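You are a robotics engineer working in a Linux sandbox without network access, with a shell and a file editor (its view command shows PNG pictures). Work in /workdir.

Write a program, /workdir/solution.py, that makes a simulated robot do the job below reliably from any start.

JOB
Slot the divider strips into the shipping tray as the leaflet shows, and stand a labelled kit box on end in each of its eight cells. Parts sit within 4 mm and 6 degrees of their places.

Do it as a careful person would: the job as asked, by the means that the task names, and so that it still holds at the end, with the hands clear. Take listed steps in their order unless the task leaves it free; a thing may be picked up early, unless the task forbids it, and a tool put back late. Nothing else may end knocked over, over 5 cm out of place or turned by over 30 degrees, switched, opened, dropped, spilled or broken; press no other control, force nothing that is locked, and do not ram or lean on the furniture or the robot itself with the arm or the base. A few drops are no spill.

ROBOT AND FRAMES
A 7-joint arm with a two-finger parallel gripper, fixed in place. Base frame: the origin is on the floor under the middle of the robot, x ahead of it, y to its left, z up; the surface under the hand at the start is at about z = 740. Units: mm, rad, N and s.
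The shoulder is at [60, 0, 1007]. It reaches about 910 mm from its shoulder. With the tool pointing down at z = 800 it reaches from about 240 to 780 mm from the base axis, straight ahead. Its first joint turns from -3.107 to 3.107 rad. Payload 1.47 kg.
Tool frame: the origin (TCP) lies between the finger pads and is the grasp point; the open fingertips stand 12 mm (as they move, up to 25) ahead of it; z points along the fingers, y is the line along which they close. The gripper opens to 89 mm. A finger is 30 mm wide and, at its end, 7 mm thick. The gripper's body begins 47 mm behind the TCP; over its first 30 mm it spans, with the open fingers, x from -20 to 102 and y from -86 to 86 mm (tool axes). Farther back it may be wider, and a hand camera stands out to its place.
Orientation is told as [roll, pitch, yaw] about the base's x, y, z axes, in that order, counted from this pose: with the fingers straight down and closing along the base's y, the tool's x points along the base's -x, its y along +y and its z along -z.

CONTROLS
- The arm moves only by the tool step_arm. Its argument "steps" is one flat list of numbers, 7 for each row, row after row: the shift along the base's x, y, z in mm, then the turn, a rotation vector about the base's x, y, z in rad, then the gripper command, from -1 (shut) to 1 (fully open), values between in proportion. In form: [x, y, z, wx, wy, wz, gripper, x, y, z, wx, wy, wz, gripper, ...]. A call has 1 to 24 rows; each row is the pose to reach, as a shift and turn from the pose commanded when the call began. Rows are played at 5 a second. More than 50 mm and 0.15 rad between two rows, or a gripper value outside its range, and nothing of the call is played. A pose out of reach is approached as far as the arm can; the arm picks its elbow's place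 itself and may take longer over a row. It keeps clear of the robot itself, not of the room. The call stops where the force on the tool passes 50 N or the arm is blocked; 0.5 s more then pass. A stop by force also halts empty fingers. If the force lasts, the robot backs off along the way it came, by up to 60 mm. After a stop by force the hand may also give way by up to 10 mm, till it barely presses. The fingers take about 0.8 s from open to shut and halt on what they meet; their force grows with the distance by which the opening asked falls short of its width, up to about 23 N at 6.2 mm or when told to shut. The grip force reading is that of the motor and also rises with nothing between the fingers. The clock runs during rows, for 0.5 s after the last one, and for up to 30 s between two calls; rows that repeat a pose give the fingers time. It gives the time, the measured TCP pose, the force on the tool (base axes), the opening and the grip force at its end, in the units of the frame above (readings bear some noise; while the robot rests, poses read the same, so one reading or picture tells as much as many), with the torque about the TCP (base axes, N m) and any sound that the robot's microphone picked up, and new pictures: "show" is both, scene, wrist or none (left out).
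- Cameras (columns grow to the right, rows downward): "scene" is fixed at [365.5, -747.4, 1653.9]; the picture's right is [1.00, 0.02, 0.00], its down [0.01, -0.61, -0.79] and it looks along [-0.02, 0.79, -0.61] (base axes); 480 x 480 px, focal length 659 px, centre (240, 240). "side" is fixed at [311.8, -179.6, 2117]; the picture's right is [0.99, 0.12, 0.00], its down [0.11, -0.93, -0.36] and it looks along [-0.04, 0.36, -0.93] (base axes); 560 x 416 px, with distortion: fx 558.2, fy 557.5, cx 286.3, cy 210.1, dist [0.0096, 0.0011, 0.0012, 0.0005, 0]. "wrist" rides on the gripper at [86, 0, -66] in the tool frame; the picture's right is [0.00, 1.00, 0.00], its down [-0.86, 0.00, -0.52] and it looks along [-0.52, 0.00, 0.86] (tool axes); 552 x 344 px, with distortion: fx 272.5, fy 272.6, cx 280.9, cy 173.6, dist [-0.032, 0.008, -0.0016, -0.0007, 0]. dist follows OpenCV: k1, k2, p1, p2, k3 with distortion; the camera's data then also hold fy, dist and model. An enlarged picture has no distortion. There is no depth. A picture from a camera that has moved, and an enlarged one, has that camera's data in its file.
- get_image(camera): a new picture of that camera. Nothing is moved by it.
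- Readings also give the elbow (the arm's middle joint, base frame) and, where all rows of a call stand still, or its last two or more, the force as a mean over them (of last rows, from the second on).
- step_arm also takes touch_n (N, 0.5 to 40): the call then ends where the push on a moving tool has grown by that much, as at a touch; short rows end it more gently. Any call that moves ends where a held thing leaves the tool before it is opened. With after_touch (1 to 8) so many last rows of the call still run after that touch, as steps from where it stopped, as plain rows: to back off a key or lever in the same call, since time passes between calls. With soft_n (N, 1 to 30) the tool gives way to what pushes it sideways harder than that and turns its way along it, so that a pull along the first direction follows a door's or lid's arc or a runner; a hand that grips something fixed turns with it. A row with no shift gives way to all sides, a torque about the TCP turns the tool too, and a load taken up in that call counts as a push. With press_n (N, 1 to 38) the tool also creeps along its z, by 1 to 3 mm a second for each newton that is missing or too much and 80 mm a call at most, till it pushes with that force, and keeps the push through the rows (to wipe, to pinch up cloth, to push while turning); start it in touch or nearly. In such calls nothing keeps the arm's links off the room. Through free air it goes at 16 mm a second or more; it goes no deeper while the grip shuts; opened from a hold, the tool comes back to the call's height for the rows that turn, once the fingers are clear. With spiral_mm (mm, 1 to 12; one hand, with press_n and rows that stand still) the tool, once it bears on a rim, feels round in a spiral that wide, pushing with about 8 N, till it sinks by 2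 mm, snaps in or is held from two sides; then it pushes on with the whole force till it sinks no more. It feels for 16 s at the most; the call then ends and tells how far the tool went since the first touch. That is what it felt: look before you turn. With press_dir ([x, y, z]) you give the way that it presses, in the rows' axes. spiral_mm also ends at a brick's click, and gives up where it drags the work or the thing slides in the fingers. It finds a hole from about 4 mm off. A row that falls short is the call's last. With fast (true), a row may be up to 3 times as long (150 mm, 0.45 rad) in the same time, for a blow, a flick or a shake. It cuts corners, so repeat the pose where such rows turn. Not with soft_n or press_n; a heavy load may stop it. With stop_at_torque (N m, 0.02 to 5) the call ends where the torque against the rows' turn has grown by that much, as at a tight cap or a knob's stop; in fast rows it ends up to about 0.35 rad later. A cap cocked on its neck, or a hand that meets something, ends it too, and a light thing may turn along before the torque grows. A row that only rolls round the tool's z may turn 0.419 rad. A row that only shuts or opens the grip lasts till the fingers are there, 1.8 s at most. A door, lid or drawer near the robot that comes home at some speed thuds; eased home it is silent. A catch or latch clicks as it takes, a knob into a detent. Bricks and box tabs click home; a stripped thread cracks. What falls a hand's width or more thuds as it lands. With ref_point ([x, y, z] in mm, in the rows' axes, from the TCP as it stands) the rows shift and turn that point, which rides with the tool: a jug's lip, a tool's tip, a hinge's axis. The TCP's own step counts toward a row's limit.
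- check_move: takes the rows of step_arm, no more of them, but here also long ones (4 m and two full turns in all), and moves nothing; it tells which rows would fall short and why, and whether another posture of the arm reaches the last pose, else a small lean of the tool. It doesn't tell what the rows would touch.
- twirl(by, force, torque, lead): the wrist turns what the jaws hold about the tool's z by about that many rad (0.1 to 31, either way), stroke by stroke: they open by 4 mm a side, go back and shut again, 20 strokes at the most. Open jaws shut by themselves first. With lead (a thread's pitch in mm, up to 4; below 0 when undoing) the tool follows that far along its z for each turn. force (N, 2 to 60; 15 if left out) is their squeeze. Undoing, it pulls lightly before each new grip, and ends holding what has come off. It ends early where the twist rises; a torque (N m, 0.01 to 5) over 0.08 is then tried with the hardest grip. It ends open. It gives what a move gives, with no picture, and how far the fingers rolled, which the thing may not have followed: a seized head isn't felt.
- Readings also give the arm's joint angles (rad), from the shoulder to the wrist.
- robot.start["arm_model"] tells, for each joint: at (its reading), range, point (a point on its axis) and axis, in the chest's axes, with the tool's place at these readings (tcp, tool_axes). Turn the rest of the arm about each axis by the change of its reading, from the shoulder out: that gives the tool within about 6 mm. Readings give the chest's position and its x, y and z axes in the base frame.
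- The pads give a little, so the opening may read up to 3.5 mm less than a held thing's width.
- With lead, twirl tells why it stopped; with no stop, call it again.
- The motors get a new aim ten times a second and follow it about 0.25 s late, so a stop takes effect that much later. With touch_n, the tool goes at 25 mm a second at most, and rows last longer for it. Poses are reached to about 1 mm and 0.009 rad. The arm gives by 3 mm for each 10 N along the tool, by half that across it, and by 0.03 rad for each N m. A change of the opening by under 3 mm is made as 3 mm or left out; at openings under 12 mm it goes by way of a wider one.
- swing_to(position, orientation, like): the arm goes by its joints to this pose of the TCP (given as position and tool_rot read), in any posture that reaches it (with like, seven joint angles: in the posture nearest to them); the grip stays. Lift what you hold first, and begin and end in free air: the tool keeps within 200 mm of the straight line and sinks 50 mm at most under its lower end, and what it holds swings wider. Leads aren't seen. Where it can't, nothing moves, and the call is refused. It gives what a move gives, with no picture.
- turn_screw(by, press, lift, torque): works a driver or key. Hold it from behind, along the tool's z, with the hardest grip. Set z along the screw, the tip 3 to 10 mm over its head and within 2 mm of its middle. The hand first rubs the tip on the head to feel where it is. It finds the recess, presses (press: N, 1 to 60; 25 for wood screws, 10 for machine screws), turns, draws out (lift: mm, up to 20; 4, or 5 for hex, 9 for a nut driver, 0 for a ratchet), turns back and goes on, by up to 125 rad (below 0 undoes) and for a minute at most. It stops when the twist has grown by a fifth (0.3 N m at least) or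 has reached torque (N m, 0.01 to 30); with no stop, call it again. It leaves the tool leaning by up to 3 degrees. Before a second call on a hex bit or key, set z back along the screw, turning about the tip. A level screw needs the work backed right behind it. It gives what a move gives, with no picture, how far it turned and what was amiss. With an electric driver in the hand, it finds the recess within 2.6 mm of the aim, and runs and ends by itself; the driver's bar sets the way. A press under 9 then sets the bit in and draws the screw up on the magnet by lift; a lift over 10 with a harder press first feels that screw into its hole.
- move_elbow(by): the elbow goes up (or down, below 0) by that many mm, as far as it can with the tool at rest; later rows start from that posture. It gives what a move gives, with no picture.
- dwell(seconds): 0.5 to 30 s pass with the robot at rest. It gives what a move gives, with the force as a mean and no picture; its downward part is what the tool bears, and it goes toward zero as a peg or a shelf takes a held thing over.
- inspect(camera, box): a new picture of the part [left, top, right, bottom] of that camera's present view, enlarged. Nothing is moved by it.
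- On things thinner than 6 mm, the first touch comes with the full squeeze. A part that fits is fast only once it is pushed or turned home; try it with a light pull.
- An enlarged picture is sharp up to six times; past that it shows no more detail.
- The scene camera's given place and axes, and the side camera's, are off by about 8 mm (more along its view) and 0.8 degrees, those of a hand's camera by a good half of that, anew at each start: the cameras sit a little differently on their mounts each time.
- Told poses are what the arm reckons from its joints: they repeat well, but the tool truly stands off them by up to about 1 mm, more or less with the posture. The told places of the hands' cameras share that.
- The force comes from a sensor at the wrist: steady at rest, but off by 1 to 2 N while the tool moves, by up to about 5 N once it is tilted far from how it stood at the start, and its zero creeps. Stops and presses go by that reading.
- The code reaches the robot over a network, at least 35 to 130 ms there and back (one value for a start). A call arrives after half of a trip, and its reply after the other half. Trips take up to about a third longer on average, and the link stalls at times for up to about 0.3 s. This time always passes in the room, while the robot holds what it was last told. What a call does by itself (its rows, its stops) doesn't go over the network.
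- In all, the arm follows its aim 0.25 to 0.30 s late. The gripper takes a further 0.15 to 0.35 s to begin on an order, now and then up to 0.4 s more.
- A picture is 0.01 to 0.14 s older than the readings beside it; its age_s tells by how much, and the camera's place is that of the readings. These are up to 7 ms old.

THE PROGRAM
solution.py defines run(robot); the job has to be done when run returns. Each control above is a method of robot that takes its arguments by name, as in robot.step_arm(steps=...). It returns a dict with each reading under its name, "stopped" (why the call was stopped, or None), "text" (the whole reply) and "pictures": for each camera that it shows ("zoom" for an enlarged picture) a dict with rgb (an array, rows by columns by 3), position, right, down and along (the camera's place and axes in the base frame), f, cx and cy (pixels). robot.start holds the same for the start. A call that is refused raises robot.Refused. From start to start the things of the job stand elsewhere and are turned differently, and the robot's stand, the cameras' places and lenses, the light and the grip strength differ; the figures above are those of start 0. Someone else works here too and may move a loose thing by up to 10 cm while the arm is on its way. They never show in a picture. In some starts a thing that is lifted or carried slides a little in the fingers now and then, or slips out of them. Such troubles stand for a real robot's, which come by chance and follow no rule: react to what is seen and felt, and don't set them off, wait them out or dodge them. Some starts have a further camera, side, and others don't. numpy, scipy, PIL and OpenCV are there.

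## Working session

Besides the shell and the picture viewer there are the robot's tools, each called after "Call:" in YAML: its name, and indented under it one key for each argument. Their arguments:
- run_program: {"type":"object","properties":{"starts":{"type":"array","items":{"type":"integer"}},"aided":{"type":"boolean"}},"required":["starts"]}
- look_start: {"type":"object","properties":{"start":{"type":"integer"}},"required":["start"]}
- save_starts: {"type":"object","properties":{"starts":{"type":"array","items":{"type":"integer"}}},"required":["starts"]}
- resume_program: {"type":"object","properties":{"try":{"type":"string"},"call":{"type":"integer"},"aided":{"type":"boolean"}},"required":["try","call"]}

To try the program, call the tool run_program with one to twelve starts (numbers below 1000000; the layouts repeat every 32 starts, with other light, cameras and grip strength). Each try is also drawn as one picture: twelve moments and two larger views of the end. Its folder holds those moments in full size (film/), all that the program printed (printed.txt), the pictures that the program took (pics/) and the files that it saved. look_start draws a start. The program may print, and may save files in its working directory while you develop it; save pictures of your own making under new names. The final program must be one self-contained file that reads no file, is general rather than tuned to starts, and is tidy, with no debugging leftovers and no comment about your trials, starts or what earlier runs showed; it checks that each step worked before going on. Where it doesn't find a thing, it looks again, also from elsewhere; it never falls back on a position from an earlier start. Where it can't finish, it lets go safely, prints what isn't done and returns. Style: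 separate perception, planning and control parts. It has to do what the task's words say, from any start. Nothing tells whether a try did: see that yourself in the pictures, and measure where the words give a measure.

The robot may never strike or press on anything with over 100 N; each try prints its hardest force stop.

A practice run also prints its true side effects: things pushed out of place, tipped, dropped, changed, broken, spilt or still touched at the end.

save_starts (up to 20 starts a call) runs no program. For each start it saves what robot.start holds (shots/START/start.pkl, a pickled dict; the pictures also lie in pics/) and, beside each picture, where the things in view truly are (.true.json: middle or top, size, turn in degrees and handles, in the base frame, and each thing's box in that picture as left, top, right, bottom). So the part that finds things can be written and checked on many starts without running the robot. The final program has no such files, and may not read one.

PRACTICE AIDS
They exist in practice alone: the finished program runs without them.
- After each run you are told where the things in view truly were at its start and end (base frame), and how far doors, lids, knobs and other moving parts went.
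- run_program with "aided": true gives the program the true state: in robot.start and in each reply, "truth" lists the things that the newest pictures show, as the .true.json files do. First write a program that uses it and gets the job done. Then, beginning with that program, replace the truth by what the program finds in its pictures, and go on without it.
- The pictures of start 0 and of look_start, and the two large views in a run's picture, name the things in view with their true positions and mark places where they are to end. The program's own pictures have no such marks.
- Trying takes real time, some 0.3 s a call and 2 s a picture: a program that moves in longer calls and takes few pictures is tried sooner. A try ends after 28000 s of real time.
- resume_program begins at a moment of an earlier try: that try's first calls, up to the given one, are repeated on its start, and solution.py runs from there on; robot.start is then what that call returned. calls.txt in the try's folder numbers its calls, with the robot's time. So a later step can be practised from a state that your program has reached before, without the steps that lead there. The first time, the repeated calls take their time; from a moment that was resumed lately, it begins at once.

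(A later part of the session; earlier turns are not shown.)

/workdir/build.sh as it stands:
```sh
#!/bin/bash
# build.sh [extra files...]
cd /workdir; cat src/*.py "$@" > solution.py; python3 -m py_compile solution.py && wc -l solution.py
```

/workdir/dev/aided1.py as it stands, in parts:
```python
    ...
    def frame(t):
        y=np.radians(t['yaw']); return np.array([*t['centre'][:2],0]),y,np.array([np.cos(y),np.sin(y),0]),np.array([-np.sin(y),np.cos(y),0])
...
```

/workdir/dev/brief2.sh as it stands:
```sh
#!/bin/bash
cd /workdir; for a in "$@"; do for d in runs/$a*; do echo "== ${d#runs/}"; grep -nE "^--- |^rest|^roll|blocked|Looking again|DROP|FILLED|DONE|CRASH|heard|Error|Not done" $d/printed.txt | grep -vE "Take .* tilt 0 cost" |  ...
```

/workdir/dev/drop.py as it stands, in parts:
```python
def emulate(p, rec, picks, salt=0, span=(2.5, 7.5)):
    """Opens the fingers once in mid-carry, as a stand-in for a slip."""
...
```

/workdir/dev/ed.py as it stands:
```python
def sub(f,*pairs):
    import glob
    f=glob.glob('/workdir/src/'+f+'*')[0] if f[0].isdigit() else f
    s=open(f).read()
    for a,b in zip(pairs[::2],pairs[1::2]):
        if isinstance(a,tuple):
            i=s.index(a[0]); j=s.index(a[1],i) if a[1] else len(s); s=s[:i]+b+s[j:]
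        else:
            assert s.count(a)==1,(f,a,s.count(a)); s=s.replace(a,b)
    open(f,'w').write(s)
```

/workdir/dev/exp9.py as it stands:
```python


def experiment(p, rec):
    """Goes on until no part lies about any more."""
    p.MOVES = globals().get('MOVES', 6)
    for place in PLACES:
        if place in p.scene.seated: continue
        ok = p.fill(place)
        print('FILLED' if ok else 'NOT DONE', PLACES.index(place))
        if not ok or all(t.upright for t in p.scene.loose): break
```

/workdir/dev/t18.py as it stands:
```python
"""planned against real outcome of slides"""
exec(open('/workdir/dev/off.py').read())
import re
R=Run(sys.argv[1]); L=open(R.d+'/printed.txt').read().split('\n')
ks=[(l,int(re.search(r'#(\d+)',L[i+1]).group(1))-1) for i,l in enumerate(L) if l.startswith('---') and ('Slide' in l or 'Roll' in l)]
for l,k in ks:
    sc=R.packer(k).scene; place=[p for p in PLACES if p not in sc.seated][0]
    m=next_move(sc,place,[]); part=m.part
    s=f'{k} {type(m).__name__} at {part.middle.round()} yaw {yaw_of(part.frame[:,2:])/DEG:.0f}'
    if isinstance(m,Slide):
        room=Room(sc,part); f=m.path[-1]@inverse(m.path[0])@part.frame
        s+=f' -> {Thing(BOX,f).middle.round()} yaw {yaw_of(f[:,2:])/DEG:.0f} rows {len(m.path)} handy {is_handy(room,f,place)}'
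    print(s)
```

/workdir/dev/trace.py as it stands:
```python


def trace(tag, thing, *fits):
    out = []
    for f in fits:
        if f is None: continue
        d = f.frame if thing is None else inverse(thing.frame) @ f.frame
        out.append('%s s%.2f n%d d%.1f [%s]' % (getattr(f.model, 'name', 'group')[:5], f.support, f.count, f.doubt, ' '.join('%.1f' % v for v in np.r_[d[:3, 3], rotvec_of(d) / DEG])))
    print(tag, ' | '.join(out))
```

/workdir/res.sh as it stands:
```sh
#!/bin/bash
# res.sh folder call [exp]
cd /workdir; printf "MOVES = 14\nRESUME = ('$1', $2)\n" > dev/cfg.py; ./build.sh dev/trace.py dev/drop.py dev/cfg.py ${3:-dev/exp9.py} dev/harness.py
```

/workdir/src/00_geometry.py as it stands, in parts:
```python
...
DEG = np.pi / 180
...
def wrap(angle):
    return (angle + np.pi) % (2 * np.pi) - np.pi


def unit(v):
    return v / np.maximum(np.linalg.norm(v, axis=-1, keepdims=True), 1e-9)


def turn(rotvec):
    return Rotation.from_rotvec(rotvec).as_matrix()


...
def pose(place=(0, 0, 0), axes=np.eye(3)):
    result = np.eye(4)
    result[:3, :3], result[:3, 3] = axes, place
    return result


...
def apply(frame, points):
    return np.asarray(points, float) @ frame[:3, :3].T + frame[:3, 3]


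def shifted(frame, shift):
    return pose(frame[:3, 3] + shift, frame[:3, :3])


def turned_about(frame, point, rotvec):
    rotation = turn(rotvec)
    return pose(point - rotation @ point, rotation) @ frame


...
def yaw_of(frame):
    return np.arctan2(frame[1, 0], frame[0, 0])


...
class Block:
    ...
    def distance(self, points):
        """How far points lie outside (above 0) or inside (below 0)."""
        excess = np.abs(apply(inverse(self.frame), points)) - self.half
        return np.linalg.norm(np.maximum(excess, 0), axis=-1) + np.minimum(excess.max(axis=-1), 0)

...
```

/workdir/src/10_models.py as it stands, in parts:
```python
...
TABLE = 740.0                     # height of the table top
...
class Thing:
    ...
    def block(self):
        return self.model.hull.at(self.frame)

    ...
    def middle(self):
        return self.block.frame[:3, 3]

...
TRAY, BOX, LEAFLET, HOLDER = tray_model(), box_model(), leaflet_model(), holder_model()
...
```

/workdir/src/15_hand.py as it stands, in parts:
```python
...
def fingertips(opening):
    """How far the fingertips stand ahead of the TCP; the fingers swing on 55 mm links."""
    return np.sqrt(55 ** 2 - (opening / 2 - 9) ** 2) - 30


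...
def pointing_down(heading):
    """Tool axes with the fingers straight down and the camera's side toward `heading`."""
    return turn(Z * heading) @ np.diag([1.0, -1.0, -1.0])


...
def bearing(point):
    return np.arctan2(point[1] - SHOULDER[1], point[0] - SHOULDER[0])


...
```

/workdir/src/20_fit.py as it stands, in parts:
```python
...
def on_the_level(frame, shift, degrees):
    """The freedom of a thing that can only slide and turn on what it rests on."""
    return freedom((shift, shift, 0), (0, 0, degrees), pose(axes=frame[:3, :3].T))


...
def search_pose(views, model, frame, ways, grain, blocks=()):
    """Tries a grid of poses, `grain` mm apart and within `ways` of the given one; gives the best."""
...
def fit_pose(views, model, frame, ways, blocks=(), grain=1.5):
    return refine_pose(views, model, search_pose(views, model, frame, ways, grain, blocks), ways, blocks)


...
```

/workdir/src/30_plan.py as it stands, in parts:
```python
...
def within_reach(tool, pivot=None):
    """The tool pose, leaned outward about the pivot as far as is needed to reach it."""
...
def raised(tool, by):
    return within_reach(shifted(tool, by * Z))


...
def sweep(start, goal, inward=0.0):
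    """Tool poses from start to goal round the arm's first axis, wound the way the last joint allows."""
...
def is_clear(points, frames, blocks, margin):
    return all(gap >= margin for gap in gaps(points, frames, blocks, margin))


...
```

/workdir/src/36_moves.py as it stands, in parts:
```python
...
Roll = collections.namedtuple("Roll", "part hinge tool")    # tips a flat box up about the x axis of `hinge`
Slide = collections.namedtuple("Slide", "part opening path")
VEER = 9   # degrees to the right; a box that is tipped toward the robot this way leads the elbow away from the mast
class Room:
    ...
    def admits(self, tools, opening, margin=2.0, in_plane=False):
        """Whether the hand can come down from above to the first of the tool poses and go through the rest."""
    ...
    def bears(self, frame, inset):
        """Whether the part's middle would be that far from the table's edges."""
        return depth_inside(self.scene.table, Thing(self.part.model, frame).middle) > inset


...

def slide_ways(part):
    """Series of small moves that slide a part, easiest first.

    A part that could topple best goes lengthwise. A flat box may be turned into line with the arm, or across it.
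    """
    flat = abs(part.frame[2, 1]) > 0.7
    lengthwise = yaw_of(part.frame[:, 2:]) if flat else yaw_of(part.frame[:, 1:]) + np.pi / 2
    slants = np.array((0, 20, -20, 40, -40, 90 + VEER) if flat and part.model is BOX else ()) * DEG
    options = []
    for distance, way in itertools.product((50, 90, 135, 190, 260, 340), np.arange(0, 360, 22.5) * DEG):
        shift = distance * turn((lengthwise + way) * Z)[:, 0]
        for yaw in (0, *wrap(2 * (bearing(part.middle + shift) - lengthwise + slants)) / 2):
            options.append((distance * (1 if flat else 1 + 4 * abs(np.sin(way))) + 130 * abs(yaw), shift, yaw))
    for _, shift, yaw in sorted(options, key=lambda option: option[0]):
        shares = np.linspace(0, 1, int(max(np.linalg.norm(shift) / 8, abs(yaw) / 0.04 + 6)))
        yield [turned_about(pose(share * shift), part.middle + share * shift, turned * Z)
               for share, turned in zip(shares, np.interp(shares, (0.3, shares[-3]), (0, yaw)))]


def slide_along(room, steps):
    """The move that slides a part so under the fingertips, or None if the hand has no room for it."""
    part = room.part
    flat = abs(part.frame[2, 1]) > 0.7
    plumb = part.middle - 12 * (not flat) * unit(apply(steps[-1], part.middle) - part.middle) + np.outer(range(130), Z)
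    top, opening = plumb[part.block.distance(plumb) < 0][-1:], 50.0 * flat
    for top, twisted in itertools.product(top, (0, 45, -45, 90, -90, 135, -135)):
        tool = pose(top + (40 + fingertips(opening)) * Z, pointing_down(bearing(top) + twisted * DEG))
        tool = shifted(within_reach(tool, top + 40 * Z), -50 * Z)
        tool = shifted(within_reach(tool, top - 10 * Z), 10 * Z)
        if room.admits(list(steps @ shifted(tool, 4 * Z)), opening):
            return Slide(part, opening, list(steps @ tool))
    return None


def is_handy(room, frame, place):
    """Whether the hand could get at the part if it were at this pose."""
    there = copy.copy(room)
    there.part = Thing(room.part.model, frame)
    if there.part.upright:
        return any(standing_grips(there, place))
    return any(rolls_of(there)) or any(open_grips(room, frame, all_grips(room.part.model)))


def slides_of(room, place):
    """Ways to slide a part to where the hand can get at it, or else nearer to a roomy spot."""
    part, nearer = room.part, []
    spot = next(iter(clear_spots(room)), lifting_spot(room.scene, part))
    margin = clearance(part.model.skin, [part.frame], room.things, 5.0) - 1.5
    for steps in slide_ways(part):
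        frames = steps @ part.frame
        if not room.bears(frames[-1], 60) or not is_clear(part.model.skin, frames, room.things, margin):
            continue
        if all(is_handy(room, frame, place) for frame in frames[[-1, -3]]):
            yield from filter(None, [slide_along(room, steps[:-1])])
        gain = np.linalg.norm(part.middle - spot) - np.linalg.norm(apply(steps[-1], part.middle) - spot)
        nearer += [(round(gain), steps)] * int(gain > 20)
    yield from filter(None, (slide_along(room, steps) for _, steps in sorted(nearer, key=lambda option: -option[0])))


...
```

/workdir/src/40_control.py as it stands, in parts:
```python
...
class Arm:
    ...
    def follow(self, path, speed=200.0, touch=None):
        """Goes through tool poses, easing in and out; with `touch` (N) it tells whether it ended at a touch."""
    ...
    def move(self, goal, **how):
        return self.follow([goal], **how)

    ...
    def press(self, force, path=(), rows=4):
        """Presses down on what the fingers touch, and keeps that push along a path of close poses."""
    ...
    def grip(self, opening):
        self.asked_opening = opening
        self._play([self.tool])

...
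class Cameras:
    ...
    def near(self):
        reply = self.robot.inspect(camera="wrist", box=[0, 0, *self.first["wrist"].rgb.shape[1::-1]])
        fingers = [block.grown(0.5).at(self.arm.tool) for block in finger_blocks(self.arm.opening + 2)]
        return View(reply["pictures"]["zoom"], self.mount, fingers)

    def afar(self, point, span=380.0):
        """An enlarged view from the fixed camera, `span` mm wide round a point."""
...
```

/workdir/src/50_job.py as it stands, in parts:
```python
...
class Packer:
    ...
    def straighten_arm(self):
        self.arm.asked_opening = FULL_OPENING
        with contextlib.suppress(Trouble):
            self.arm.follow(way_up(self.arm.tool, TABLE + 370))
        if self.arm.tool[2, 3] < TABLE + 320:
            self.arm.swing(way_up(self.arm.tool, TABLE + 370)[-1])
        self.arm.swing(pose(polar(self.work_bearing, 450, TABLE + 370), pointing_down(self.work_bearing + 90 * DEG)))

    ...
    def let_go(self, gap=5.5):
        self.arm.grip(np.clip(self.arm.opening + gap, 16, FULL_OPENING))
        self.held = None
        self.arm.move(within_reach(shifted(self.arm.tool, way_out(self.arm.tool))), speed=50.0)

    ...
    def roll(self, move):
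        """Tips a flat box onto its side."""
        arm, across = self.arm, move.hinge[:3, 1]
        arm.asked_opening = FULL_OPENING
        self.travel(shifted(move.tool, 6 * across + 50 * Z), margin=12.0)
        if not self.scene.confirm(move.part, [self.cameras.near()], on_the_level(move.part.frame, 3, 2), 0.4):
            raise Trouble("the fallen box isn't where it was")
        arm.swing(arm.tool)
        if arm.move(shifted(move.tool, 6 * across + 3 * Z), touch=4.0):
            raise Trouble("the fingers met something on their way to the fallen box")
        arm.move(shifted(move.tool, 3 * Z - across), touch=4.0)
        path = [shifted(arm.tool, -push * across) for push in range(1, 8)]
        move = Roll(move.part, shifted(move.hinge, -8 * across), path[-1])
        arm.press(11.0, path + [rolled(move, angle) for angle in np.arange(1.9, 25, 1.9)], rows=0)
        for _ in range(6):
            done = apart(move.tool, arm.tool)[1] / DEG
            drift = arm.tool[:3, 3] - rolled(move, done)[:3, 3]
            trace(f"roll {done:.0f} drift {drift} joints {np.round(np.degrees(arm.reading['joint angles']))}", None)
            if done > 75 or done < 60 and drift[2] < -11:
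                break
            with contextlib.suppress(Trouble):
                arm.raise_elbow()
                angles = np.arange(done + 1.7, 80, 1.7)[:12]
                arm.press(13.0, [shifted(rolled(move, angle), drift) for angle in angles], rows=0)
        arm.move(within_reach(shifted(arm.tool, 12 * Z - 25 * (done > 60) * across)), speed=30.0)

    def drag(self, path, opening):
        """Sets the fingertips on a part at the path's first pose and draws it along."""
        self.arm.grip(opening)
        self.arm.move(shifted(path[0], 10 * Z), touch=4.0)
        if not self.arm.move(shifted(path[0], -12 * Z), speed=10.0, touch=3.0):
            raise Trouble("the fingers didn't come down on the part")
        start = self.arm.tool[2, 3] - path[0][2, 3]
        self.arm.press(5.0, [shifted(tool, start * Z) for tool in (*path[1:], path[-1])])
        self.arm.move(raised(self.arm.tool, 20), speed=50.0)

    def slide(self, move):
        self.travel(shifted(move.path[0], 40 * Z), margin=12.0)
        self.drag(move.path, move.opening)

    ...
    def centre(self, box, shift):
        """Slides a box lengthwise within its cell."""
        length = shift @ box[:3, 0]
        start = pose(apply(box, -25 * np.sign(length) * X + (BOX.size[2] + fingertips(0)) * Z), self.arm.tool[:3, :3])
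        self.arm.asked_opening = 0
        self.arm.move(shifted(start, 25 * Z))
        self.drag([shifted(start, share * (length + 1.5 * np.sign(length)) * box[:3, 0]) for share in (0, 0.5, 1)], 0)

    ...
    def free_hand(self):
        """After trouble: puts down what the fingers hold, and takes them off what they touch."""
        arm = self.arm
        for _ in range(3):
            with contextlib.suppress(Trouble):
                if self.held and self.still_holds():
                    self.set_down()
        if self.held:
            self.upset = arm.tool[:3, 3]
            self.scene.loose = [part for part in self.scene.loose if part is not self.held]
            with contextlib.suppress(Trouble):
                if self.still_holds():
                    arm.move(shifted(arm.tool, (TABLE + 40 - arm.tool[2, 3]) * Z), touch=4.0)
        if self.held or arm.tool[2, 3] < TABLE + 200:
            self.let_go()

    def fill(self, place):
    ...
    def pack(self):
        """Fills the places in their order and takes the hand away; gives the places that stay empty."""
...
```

View /workdir/viz/a.png

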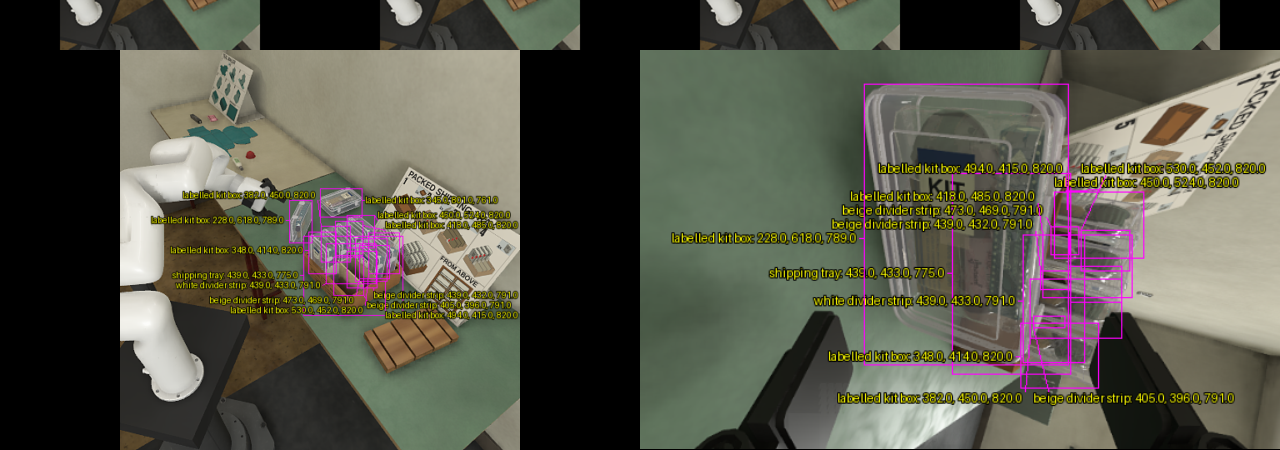

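```bash
cd /workdir && cat > /tmp/e.py <<'EOF'
exec(open('/workdir/dev/ed.py').read())
sub('36', ("def slide_ways", "    slants = "), '''def lies_flat(part):
    return abs(part.frame[2, 1]) > 0.7


def length_heading(part):
    """The heading of a part's longest level side."""
    if lies_flat(part):
        return yaw_of(part.frame[:, np.argmax(part.model.size):])
    return yaw_of(part.frame[:, 1:]) + np.pi / 2


def slide_ways(part):
    """Series of small moves that slide a part, easiest first.

    A part that could topple best goes lengthwise. A flat box may be turned into line with the arm, or across it.
    """
    flat, lengthwise = lies_flat(part), length_heading(part)
''',
("def slide_along", "        tool = shifted(within_reach(tool, top + 40"), '''def slide_along(room, steps):
    """The move that slides a part so under the fingertips, or None if the hand has no room for it.

    On a flat part the fingers are spread along its length, so that they can turn it.
    """
    part, flat = room.part, lies_flat(room.part)
    behind = 12 * (not flat) * unit(part.middle - apply(steps[-1], part.middle))
    plumb = part.middle + behind + np.outer(range(130), Z)
    tops, opening = plumb[part.block.distance(plumb) < 0][-1:], 80.0 * flat
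    for top, aslant in itertools.product(tops, (90, -90, 45, -45, 135, -135)):
        tool = pose(top + (40 + fingertips(opening)) * Z, pointing_down(length_heading(part) + aslant * DEG))
''')
sub('50', """        arm.move(within_reach(shifted(arm.tool, 12 * Z - 25 * (done > 60) * across)), speed=30.0)
""","""        with contextlib.suppress(Trouble):
            arm.move(shifted(arm.tool, 4 * Z - 8 * (done > 60) * across), speed=30.0)
        arm.move(within_reach(shifted(arm.tool, 10 * Z - 20 * (done > 60) * across)), speed=30.0)
        self.straighten_arm()
""",
"self.arm.press(5.0, [shifted","self.arm.press(13.0 if opening else 5.0, [shifted",
"""        if self.held or arm.tool[2, 3] < TABLE + 200:
            self.let_go()
""","""        with contextlib.suppress(Trouble):
            if self.held or arm.tool[2, 3] < TABLE + 200:
                self.let_go()
""")
EOF
python3 /tmp/e.py && ./res.sh 046_start98 465
```

```text
2393 solution.py
```

Call:
resume_program:
  try: "046_start98"
  call: 465
  aided: true

```text
start 98: the program ran to its end; ended at 1475 s after 292 calls; force stops 0; side effects: none; picture: runs/057_start98/film.png
truly, at the start (base frame, mm): shipping tray middle [390.0, 395.0, 775.0], turned -43.0 degrees; white divider strip middle [525.0, 53.0, 789.0], turned -34.0 degrees; beige divider strip middle [558.0, 103.0, 789.0], turned -34.0 degrees; beige divider strip middle [591.0, 153.0, 789.0], turned -34.0 degrees; beige divider strip middle [624.0, 203.0, 789.0], turned -34.0 degrees; labelled kit box middle [151.0, 404.0, 815.0], turned -62.0 degrees; labelled kit box middle [190.0, 477.0, 815.0], turned -55.0 degrees; labelled kit box middle [244.0, 540.0, 815.0], turned -23.0 degrees; labelled kit box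 middle [328.0, 627.0, 815.0], turned -17.0 degrees; labelled kit box middle [42.0, 538.0, 815.0], turned -26.0 degrees; labelled kit box middle [101.0, 611.0, 815.0], turned -54.0 degrees; labelled kit box middle [160.0, 654.0, 815.0], turned -46.0 degrees; labelled kit box middle [267.0, 763.0, 815.0], turned -23.0 degrees
truly, at the end (base frame, mm): shipping tray middle [390.0, 395.0, 775.0], turned -43.0 degrees; white divider strip middle [390.0, 394.0, 791.0], turned 47.0 degrees; beige divider strip middle [356.0, 358.0, 791.0], turned 137.0 degrees; beige divider strip middle [391.0, 395.0, 791.0], turned 137.0 degrees; beige divider strip middle [425.0, 431.0, 791.0], turned 137.0 degrees; labelled kit box middle [482.0, 412.0, 820.0], turned -43.0 degrees; labelled kit box middle [370.0, 451.0, 820.0], turned -43.0 degrees; labelled kit box middle [402.0, 487.0, 820.0], turned -43.0 degrees; labelled kit box middle [333.0, 411.0, 820.0], turned -43.0 degrees; labelled kit box middle [447.0, 376.0, 820.0], turned -43.0 degrees; labelled kit box middle [378.0, 303.0, 820.0], turned -43.0 degrees; labelled kit box middle [300.0, 377.0, 820.0], turned -44.0 degrees; labelled kit box middle [412.0, 339.0, 820.0], turned -43.0 degrees; strip holder middle [574.0, 128.0, 751.0], turned -34.0 degrees; leaflet middle [642.0, 477.0, 873.0], turned -44.0 degrees
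```

```bash
cd /workdir && dev/brief2.sh 057;  ./build.sh dev/trace.py >/dev/null; python3 dev/t18.py 057_start98; grep -A10 -m1 "Slide" runs/057*/printed.txt | cut -c1-110
```

```text
== 057_start98
24:--- place 11 Slide [323.89 617.36 760.48] tilt 90 
32:Looking again: the arm stopped in row 5: the held thing left the tool; the commanded pose is now the measured one.
57:--- place 11 Slide [324.88 619.81 760.5 ] tilt 90 
94:--- place 11 Slide [237.28 630.   761.34] tilt 90 
104:Looking again: the arm stopped in row 3: the held thing left the tool; the commanded pose is now the measured one.
132:--- place 11 Slide [265.19 627.28 760.59] tilt 90 
141:Looking again: the arm stopped in row 4: the held thing left the tool; the commanded pose is now the measured one.
169:--- place 11 Roll [309.42 633.77 761.01] tilt 90 
177:roll 24 drift [ 2.58  2.05 -4.34] joints [ 75.  50.  -4.  72.  -6.  56. -12.] 
179:roll 45 drift [ 2.79  2.7  -3.86] joints [ 91.  49. -16.  78. -22.  53.   7.] 
181:roll 66 drift [ 2.71  2.82 -2.98] joints [105.  56. -25.  76. -35.  60.  23.] 
184:roll 80 drift [ 1.53  2.47 -1.85] joints [106.  61. -20.  71. -49.  70.  34.] 
214:--- place 11 Take [232.75 638.1  788.69] tilt 90 cost 45 open 64.0 depth None lean 0 
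222:rest [248.18 602.83 789.  ] tilt 90 lean 0 
230:--- place 11 Take [182.53 638.91 789.  ] tilt 90 cost 42 open 64.0 depth None lean 15 
239:rest [231.54 589.   740.  ] tilt 0 lean 75 
280:FILLED 11
493 Slide at [324. 617. 760.] yaw 39 -> [277. 604. 760.] yaw 110 rows 36 handy True
530 Slide at [325. 620. 760.] yaw 39 -> [278. 606. 760.] yaw 110 rows 36 handy True
569 Slide at [237. 630. 761.] yaw 39 -> [280. 607. 761.] yaw 110 rows 35 handy True
608 Slide at [265. 627. 761.] yaw 66 -> [312. 626. 761.] yaw 88 rows 14 handy True
646 Roll at [309. 634. 761.] yaw 87
--- place 11 Slide [323.89 617.36 760.48] tilt 90 
  #494 t864 [323.2, 618.2, 916.5] [0.004, -0.004, -0.892] [-0.2, -0.4, 0.9] 88.5 
  #495 t866 [324.5, 616.9, 837.2] [-0.005, 0.0, -0.902] [0.1, 0.2, 0.7] 88.5 
  #496 t867 [324.4, 616.8, 837.2] [-0.005, 0.0, -0.902] [0.2, 0.1, 0.6] 80.4 
  #497 t869 [323.7, 617.5, 806.5] [-0.004, 0.002, -0.894] [-0.1, 0.3, 0.5] 80.4 
  #498 t871 [324.5, 617.7, 797.1] [0.002, -0.002, -0.892] [-0.1, -0.3, 1.4] 80.4 row 8: the force on the tool 
  #499 t873 [325.0, 620.0, 796.4] [0.007, 0.006, -0.892] [0.2, 1.6, 8.9] 81.2 
  #500 t874 [322.6, 617.6, 798.1] [0.014, 0.0, -0.892] [0.0, 0.6, 2.6] 76.7 row 5: the held thing left the too
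Looking again: the arm stopped in row 5: the held thing left the tool; the commanded pose is now the measured 
  #501 t876 [322.7, 617.8, 797.2] [0.014, 0.0, -0.89] [0.3, 0.2, 0.5] 82.0 
  #502 t878 [322.4, 617.6, 842.2] [0.014, 0.0, -0.89] [-0.1, 0.2, 0.4] 82.0 
```

```bash
cd /workdir && cat dev/util.py | head -30; cat > dev/exp11.py <<'EOF'


def experiment(p, rec):
    arm = p.arm
    p.straighten_arm()
    def truth():
        p.cameras.afar(np.array([250, 600, 760.]), 500)
        t = [t for t in rec.truth if 'box' in t['name'] and t['tilt'] > 45][0]
        return np.array(t['centre']), t
    def look(part):
        views = [p.cameras.near()]
        rough = search_pose(views, BOX, part.frame, on_the_level(part.frame, 20, 25), 3.0)
        f = fit_pose(views, BOX, rough, on_the_level(rough, 4, 3)); return f
    heading, sign = 39 * DEG, 1
    first = True
    for opening, force, rad in ((50, 5, 0), (0, 5, 12), (0, 10, 12), (50, 5, 12), (50, 10, 12), (30, 8, 12), (60, 8, 12), (50, 16, 12), (50, 16, 0), (0, 3, 12)):
        c, t = truth()
        tool = pose((c[0], c[1], 782 + fingertips(opening)), pointing_down(bearing(c) - sign * 20 * DEG))
        arm.asked_opening = opening
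        arm.follow(sweep(arm.tool, raised(tool, 150)) + [shifted(tool, 30 * Z)])
        arm.grip(opening)
        n = 19
        if first: path = [shifted(tool, np.array([-110, -20, 0]) * s) for s in np.linspace(0, 1, n)]
        else: path = [shifted(turned_about(tool, tool[:3, 3], sign * 40 * DEG * s * Z), rad * np.array([np.sin(4 * np.pi * s), 1 - np.cos(4 * np.pi * s), 0])) for s in np.linspace(0, 1, n)]
        try:
            arm.move(shifted(path[0], 10 * Z), touch=4.0); arm.move(shifted(path[0], -12 * Z), speed=10.0, touch=3.0)
            start = arm.tool[2, 3] - path[0][2, 3]
            arm.press(force, [shifted(q, start * Z) for q in (*path[1:], path[-1])])
        except Trouble as e: print('RES trouble', e)
        with contextlib.suppress(Trouble): arm.move(raised(arm.tool, 20), speed=50.0)
        arm.move(raised(arm.tool, 150))
        c2, t2 = truth()
        print('RES', opening, force, rad, sign * 40, (c2 - c).round(), {k: (t[k], t2[k]) for k in t if 'turn' in k or 'yaw' in k})
        if not first: sign = -sign
        first = False
EOF
./res.sh 046_start98 465 dev/exp11.py
```

```text
import os; os.environ["OMP_NUM_THREADS"]=os.environ["OPENBLAS_NUM_THREADS"]="1"
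import json,glob,sys,os,pickle
sys.path.insert(0,'/workdir')
exec(''.join(open(f).read() for f in sorted(glob.glob('/workdir/src/*.py'))))
exec(open('/workdir/dev/trace.py').read())
from PIL import Image
from mont import mont
np.set_printoptions(precision=2,suppress=True,linewidth=160)
def loadpic(path):
    d=json.load(open(path[:-4]+'.json')); d['rgb']=np.array(Image.open(path).convert('RGB')); return d
def draw(view,items,s=2,blocks=()):
    im=cv2.resize(view.rgb.astype(np.uint8),None,fx=s,fy=s,interpolation=cv2.INTER_CUBIC)
    for model,fit in items:
        fr=fit.frame if hasattr(fit,'frame') else fit
        P=apply(fr,model.points); ok=view.sees(P,[b.grown(-.3).at(fr) for b in model.opaque]+list(blocks))
        good=set()
        for m in getattr(fit,'matches',()):
            if m[0] is view: good=set(m[1])
        for i,p in zip(np.flatnonzero(ok),view.project(P[ok])[0]):
            cv2.circle(im,tuple(int(round(x)) for x in ((p+.5)*s-.5)*16),20,(0,255,0) if i in good else (255,0,0),-1,cv2.LINE_AA,4)
    return im
def v6(T): return np.r_[T[:3,3],rotvec_of(T)/DEG]
def loadrun(d):
    """list of (name,kw,reply) with rgb restored"""
    d=d if d.startswith('/') else '/workdir/runs/'+d
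    log=pickle.load(open(glob.glob(d+'/**/log.pkl',recursive=True)[0],'rb'))
    files={}
    for f in sorted(glob.glob(d+'/pics/*.png'),key=lambda f:int(os.path.basename(f).split('_')[0])): files.setdefault(f[:-4].split('_')[-1],[]).append(f)
    for name,kw,rep in log:
        for cam,p in rep['pictures'].items():
2418 solution.py
```

Call:
resume_program:
  try: "046_start98"
  call: 465
  aided: true

```text
start 98: the program ran to its end; ended at 959 s after 102 calls; force stops 0; side effects: none; picture: runs/058_start98/film.png
truly, at the start (base frame, mm): shipping tray middle [390.0, 395.0, 775.0], turned -43.0 degrees; white divider strip middle [525.0, 53.0, 789.0], turned -34.0 degrees; beige divider strip middle [558.0, 103.0, 789.0], turned -34.0 degrees; beige divider strip middle [591.0, 153.0, 789.0], turned -34.0 degrees; beige divider strip middle [624.0, 203.0, 789.0], turned -34.0 degrees; labelled kit box middle [151.0, 404.0, 815.0], turned -62.0 degrees; labelled kit box middle [190.0, 477.0, 815.0], turned -55.0 degrees; labelled kit box middle [244.0, 540.0, 815.0], turned -23.0 degrees; labelled kit box middle [328.0, 627.0, 815.0], turned -17.0 degrees; labelled kit box middle [42.0, 538.0, 815.0], turned -26.0 degrees; labelled kit box middle [101.0, 611.0, 815.0], turned -54.0 degrees; labelled kit box middle [160.0, 654.0, 815.0], turned -46.0 degrees; labelled kit box middle [267.0, 763.0, 815.0], turned -23.0 degrees
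truly, at the end (base frame, mm): shipping tray middle [390.0, 395.0, 775.0], turned -43.0 degrees; white divider strip middle [390.0, 394.0, 791.0], turned 47.0 degrees; beige divider strip middle [356.0, 358.0, 791.0], turned 137.0 degrees; beige divider strip middle [391.0, 395.0, 791.0], turned 137.0 degrees; beige divider strip middle [425.0, 431.0, 791.0], turned 137.0 degrees; labelled kit box middle [482.0, 412.0, 820.0], turned -43.0 degrees; labelled kit box middle [369.0, 451.0, 820.0], turned -43.0 degrees; labelled kit box middle [402.0, 487.0, 820.0], turned -43.0 degrees; labelled kit box middle [333.0, 411.0, 820.0], turned -43.0 degrees; labelled kit box middle [447.0, 376.0, 820.0], turned -43.0 degrees; labelled kit box middle [213.0, 596.0, 761.0], turned 27.0 degrees; labelled kit box middle [300.0, 377.0, 820.0], turned -44.0 degrees; labelled kit box middle [412.0, 339.0, 820.0], turned -43.0 degrees
```

```bash
cd /workdir && grep -E -A4 "CRASH" runs/058*/printed.txt; grep -E "RES|Error" runs/058*/printed.txt | cut -c1-150
```

```text
RES 50 5 0 40 [-109.  -21.    0.] {'yaw': (-51.0, -51.0)}
RES 0 5 12 40 [1. 0. 0.] {'yaw': (-51.0, -13.0)}
RES 0 10 12 -40 [-1. -1.  0.] {'yaw': (-13.0, -52.0)}
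RES 50 5 12 40 [ 0. -1.  0.] {'yaw': (-52.0, -13.0)}
RES 50 10 12 -40 [-2.  1.  0.] {'yaw': (-13.0, -52.0)}
RES 30 8 12 40 [-1. -2.  0.] {'yaw': (-52.0, -11.0)}
RES 60 8 12 -40 [0. 1. 0.] {'yaw': (-11.0, -50.0)}
RES 50 16 12 40 [-1. -2.  0.] {'yaw': (-50.0, -11.0)}
RES trouble the arm stopped in row 3: the held thing left the tool; the commanded pose is now the measured one
RES 50 16 0 -40 [2. 4. 0.] {'yaw': (-11.0, -11.0)}
RES 0 3 12 40 [ 0. -1.  0.] {'yaw': (-11.0, 27.0)}
```

```bash
cd /workdir && cat > /tmp/e.py <<'EOF'
exec(open('/workdir/dev/ed.py').read())
sub('36', '"part opening path")', '"part path")          # draws a part along under the shut fingers',
("def lies_flat", "def is_handy"), '''def lies_flat(part):
    return abs(part.frame[2, 1]) > 0.7


def slide_steps(middle, shift, yaw):
    """Small moves that shift a part and turn it about its middle.

    The fingertips can turn it only while it is sliding anyway, so it goes in little loops meanwhile.
    """
    steps = []
    for share in np.linspace(0, 1, int(np.linalg.norm(shift) / 8 + abs(yaw) / 0.03)):
        turned = np.interp(share, (0.3, 1), (0, 1))
        loop = (turn(2 * np.pi * round(yaw / 0.27) * turned * Z) - np.eye(3)) @ unit(shift)
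        steps.append(turned_about(np.eye(4), middle, yaw * turned * Z))
        steps[-1][:3, 3] += share * shift + 9 * loop
    return steps


def slide_ways(part):
    """Shifts and turns by which a part might be slid, easiest first.

    A part that could topple best goes lengthwise. A flat box may be turned into line with the arm, or across it.
    """
    flat = lies_flat(part)
    lengthwise = yaw_of(part.frame[:, 2:]) if flat else yaw_of(part.frame[:, 1:]) + np.pi / 2
    slants = np.array((0, 20, -20, 40, -40, 90 + VEER) if flat and part.model is BOX else ()) * DEG
    options = []
    for distance, way in itertools.product((50, 90, 135, 190, 260, 340), np.arange(0, 360, 22.5) * DEG):
        shift = distance * turn((lengthwise + way) * Z)[:, 0]
        for yaw in (0, *wrap(2 * (bearing(part.middle + shift) - lengthwise + slants)) / 2):
            options.append((distance * (1 if flat else 1 + 4 * abs(np.sin(way))) + 130 * abs(yaw), shift, yaw))
    return [option[1:] for option in sorted(options, key=lambda option: option[0])]


def slide_along(room, steps):
    """The move that slides a part so, or None if the hand has no room for it."""
    part = room.part
    behind = 12 * (not lies_flat(part)) * unit(part.middle - apply(steps[-1], part.middle))
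    plumb = part.middle + behind + np.outer(range(130), Z)
    tops = plumb[part.block.distance(plumb) < 0][-1:]
    for top, twisted in itertools.product(tops, (0, 45, -45, 90, -90, 135, -135)):
        tool = pose(top + (40 + fingertips(0)) * Z, pointing_down(bearing(top) + twisted * DEG))
        tool = shifted(within_reach(tool, top + 40 * Z), -50 * Z)
        tool = shifted(within_reach(tool, top - 10 * Z), 10 * Z)
        if room.admits(list(steps @ shifted(tool, 4 * Z)), 0):
            return Slide(part, list(steps @ tool))
    return None


''',
("    for steps in slide_ways(part):", "        gain = "), '''    for shift, yaw in slide_ways(part):
        steps = slide_steps(part.middle, shift, yaw)
        frames = steps @ part.frame
        if not room.bears(frames[-1], 60) or not is_clear(part.model.skin, frames, room.things, margin):
            continue
        if all(is_handy(room, shifted(frames[-1], 6 * miss), place) for miss in (X, -X, Y, -Y)):
            yield from filter(None, [slide_along(room, steps)])
''')
sub('50', "def drag(self, path, opening):", "def drag(self, path):", "        self.arm.grip(opening)\n        self.arm.move(shifted(path[0], 10", "        self.arm.grip(0)\n        self.arm.move(shifted(path[0], 10",
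"13.0 if opening else 5.0","5.0", "self.drag(move.path, move.opening)","self.drag(move.path)", "for share in (0, 0.5, 1)], 0)","for share in (0, 0.5, 1)])")
EOF
python3 /tmp/e.py && ./res.sh 046_start97 427
```

```text
2396 solution.py
```

Call:
resume_program:
  try: "046_start97"
  call: 427
  aided: true

```text
start 97: the program ran to its end; ended at 1724 s after 433 calls; force stops 0; side effects: none; picture: runs/059_start97/film.png
truly, at the start (base frame, mm): shipping tray middle [438.0, 432.0, 775.0], turned -43.0 degrees; white divider strip middle [562.0, 180.0, 789.0], turned -53.0 degrees; beige divider strip middle [610.0, 216.0, 789.0], turned -53.0 degrees; beige divider strip middle [658.0, 252.0, 789.0], turned -53.0 degrees; beige divider strip middle [706.0, 288.0, 789.0], turned -53.0 degrees; labelled kit box middle [190.0, 453.0, 815.0], turned -32.0 degrees; labelled kit box middle [237.0, 540.0, 815.0], turned -37.0 degrees; labelled kit box middle [290.0, 606.0, 815.0], turned -35.0 degrees; labelled kit box middle [390.0, 672.0, 815.0], turned -47.0 degrees; labelled kit box middle [74.0, 579.0, 815.0], turned 43.0 degrees; labelled kit box middle [119.0, 665.0, 815.0], turned -47.0 degrees; labelled kit box middle [188.0, 685.0, 815.0], turned -50.0 degrees; labelled kit box middle [246.0, 739.0, 815.0], turned -66.0 degrees
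truly, at the end (base frame, mm): shipping tray middle [439.0, 433.0, 775.0], turned -43.0 degrees; white divider strip middle [439.0, 433.0, 791.0], turned 47.0 degrees; beige divider strip middle [439.0, 432.0, 791.0], turned 137.0 degrees; beige divider strip middle [473.0, 469.0, 791.0], turned 138.0 degrees; beige divider strip middle [405.0, 396.0, 791.0], turned -43.0 degrees; labelled kit box middle [418.0, 485.0, 820.0], turned -43.0 degrees; labelled kit box middle [450.0, 524.0, 820.0], turned -43.0 degrees; labelled kit box middle [460.0, 377.0, 820.0], turned -43.0 degrees; labelled kit box middle [427.0, 341.0, 820.0], turned -44.0 degrees; labelled kit box middle [530.0, 452.0, 820.0], turned -43.0 degrees; labelled kit box middle [348.0, 414.0, 820.0], turned -44.0 degrees; labelled kit box middle [382.0, 450.0, 820.0], turned -42.0 degrees; labelled kit box middle [494.0, 415.0, 820.0], turned -42.0 degrees; strip holder middle [634.0, 234.0, 751.0], turned -53.0 degrees; leaflet middle [685.0, 515.0, 873.0], turned -45.0 degrees
```

```bash
cd /workdir && dev/brief2.sh 059;  ./build.sh dev/trace.py >/dev/null; python3 dev/t18.py 059_start97
```

```text
== 059_start97
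26:--- place 10 Slide [354.91 657.68 781.05] tilt 73 
64:--- place 10 Slide [341.34 649.74 760.82] tilt 91 
103:--- place 10 Roll [294.82 630.66 761.52] tilt 90 
111:roll 24 drift [ 1.49  2.21 -5.31] joints [ 75.  47.  -3.  77.  -7.  53. -17.] 
113:roll 45 drift [ 2.98  2.45 -4.56] joints [ 92.  44. -16.  87. -25.  46.   5.] 
115:roll 66 drift [ 2.43  2.68 -2.6 ] joints [109.  49. -27.  88. -40.  50.  24.] 
117:  #543 t1027 [209.4, 627.2, 805.1] [1.047, 0.0, -1.497] [-1.2, 0.4, 0.0] 88.8 row 8: the arm was blocked (hand on something out
118:roll 76 drift [ 0.79  2.34 -2.02] joints [109.  52. -21.  86. -53.  59.  36.] 
120:  #545 t1030 [193.2, 626.3, 813.5] [1.047, 0.002, -1.499] [-0.8, 0.5, 0.1] 88.8 row 5: the arm was blocked (arm near the robot's 
121:Looking again: the arm stopped in row 5: the arm was blocked (arm near the robot's body); the commanded pose is now the measured one.
123:  #547 t1032 [193.0, 625.9, 813.8] [1.047, 0.002, -1.499] [-1.1, 0.7, 0.1] 88.8 row 2: the arm was blocked (arm near the robot's 
151:--- place 10 Take [219.05 627.92 789.23] tilt 90 cost 45 open 64.0 depth None lean 0 
159:rest [287.06 595.43 789.  ] tilt 90 lean 0 
167:--- place 10 Take [219.55 627.79 789.  ] tilt 90 cost 34 open 64.0 depth None lean 30 
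176:rest [219.57 628.28 740.  ] tilt 0 lean 60 
219:FILLED 10
220:--- place 11 Slide [469.9  749.56 761.52] tilt 90 
256:--- place 11 Slide [380.08 750.73 761.79] tilt 90 
295:--- place 11 Slide [252.69 612.94 761.1 ] tilt 90 
333:--- place 11 Roll [303.09 602.82 761.24] tilt 90 
341:roll 25 drift [ 4.05  3.1  -4.11] joints [ 73.  39.  -2.  92.  -7.  43. -39.] 
343:roll 46 drift [ 4.48  4.03 -3.14] joints [ 94.  33. -21. 109. -30.  24. -10.] 
345:  #773 t1559 [245.9, 578.1, 810.0] [0.798, 0.0, -1.142] [0.0, 0.3, 0.9] 88.8 row 11: the arm was blocked (hand on something ou
346:roll 62 drift [ 4.21  4.21 -1.92] joints [116.  37. -41. 114. -55.  19.  21.] 
349:roll 80 drift [ 5.79  7.54 -0.81] joints [107.  36. -21. 114. -91.  44.  56.] 
379:--- place 11 Take [237.16 573.98 789.73] tilt 90 cost 34 open 64.0 depth None lean 30 
386:rest [188.04 573.35 740.  ] tilt 0 lean 60 
431:FILLED 11
455 Slide at [355. 658. 781.] yaw 44 -> [271. 625. 781.] yaw 44 rows 11 handy False
493 Slide at [341. 650. 761.] yaw 44 -> [295. 631. 761.] yaw 90 rows 32 handy True
532 Roll at [295. 631. 762.] yaw 94
644 Slide at [470. 750. 762.] yaw 44 -> [380. 752. 762.] yaw 27 rows 20 handy False
682 Slide at [380. 751. 762.] yaw 24 -> [250. 612. 762.] yaw -8 rows 42 handy False
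723 Slide at [253. 613. 761.] yaw -10 -> [302. 604. 761.] yaw -72 rows 42 handy True
763 Roll at [303. 603. 761.] yaw -65
```

```bash
cd /workdir && cp -r src keep/src_059 && cat > dev/exp12.py <<'EOF'


def experiment(p, rec):
    emulate(p, rec, [0, 1, 2, 3], salt=1, span=(2.5, 7.5))
    emulate(p, rec, list(range(4, 12)), salt=3, span=(3.5, 9.5))
    print('NOT DONE' if p.pack() else 'DONE')
EOF
./build.sh dev/trace.py dev/drop.py dev/exp12.py dev/harness.py
```

```text
2390 solution.py
```

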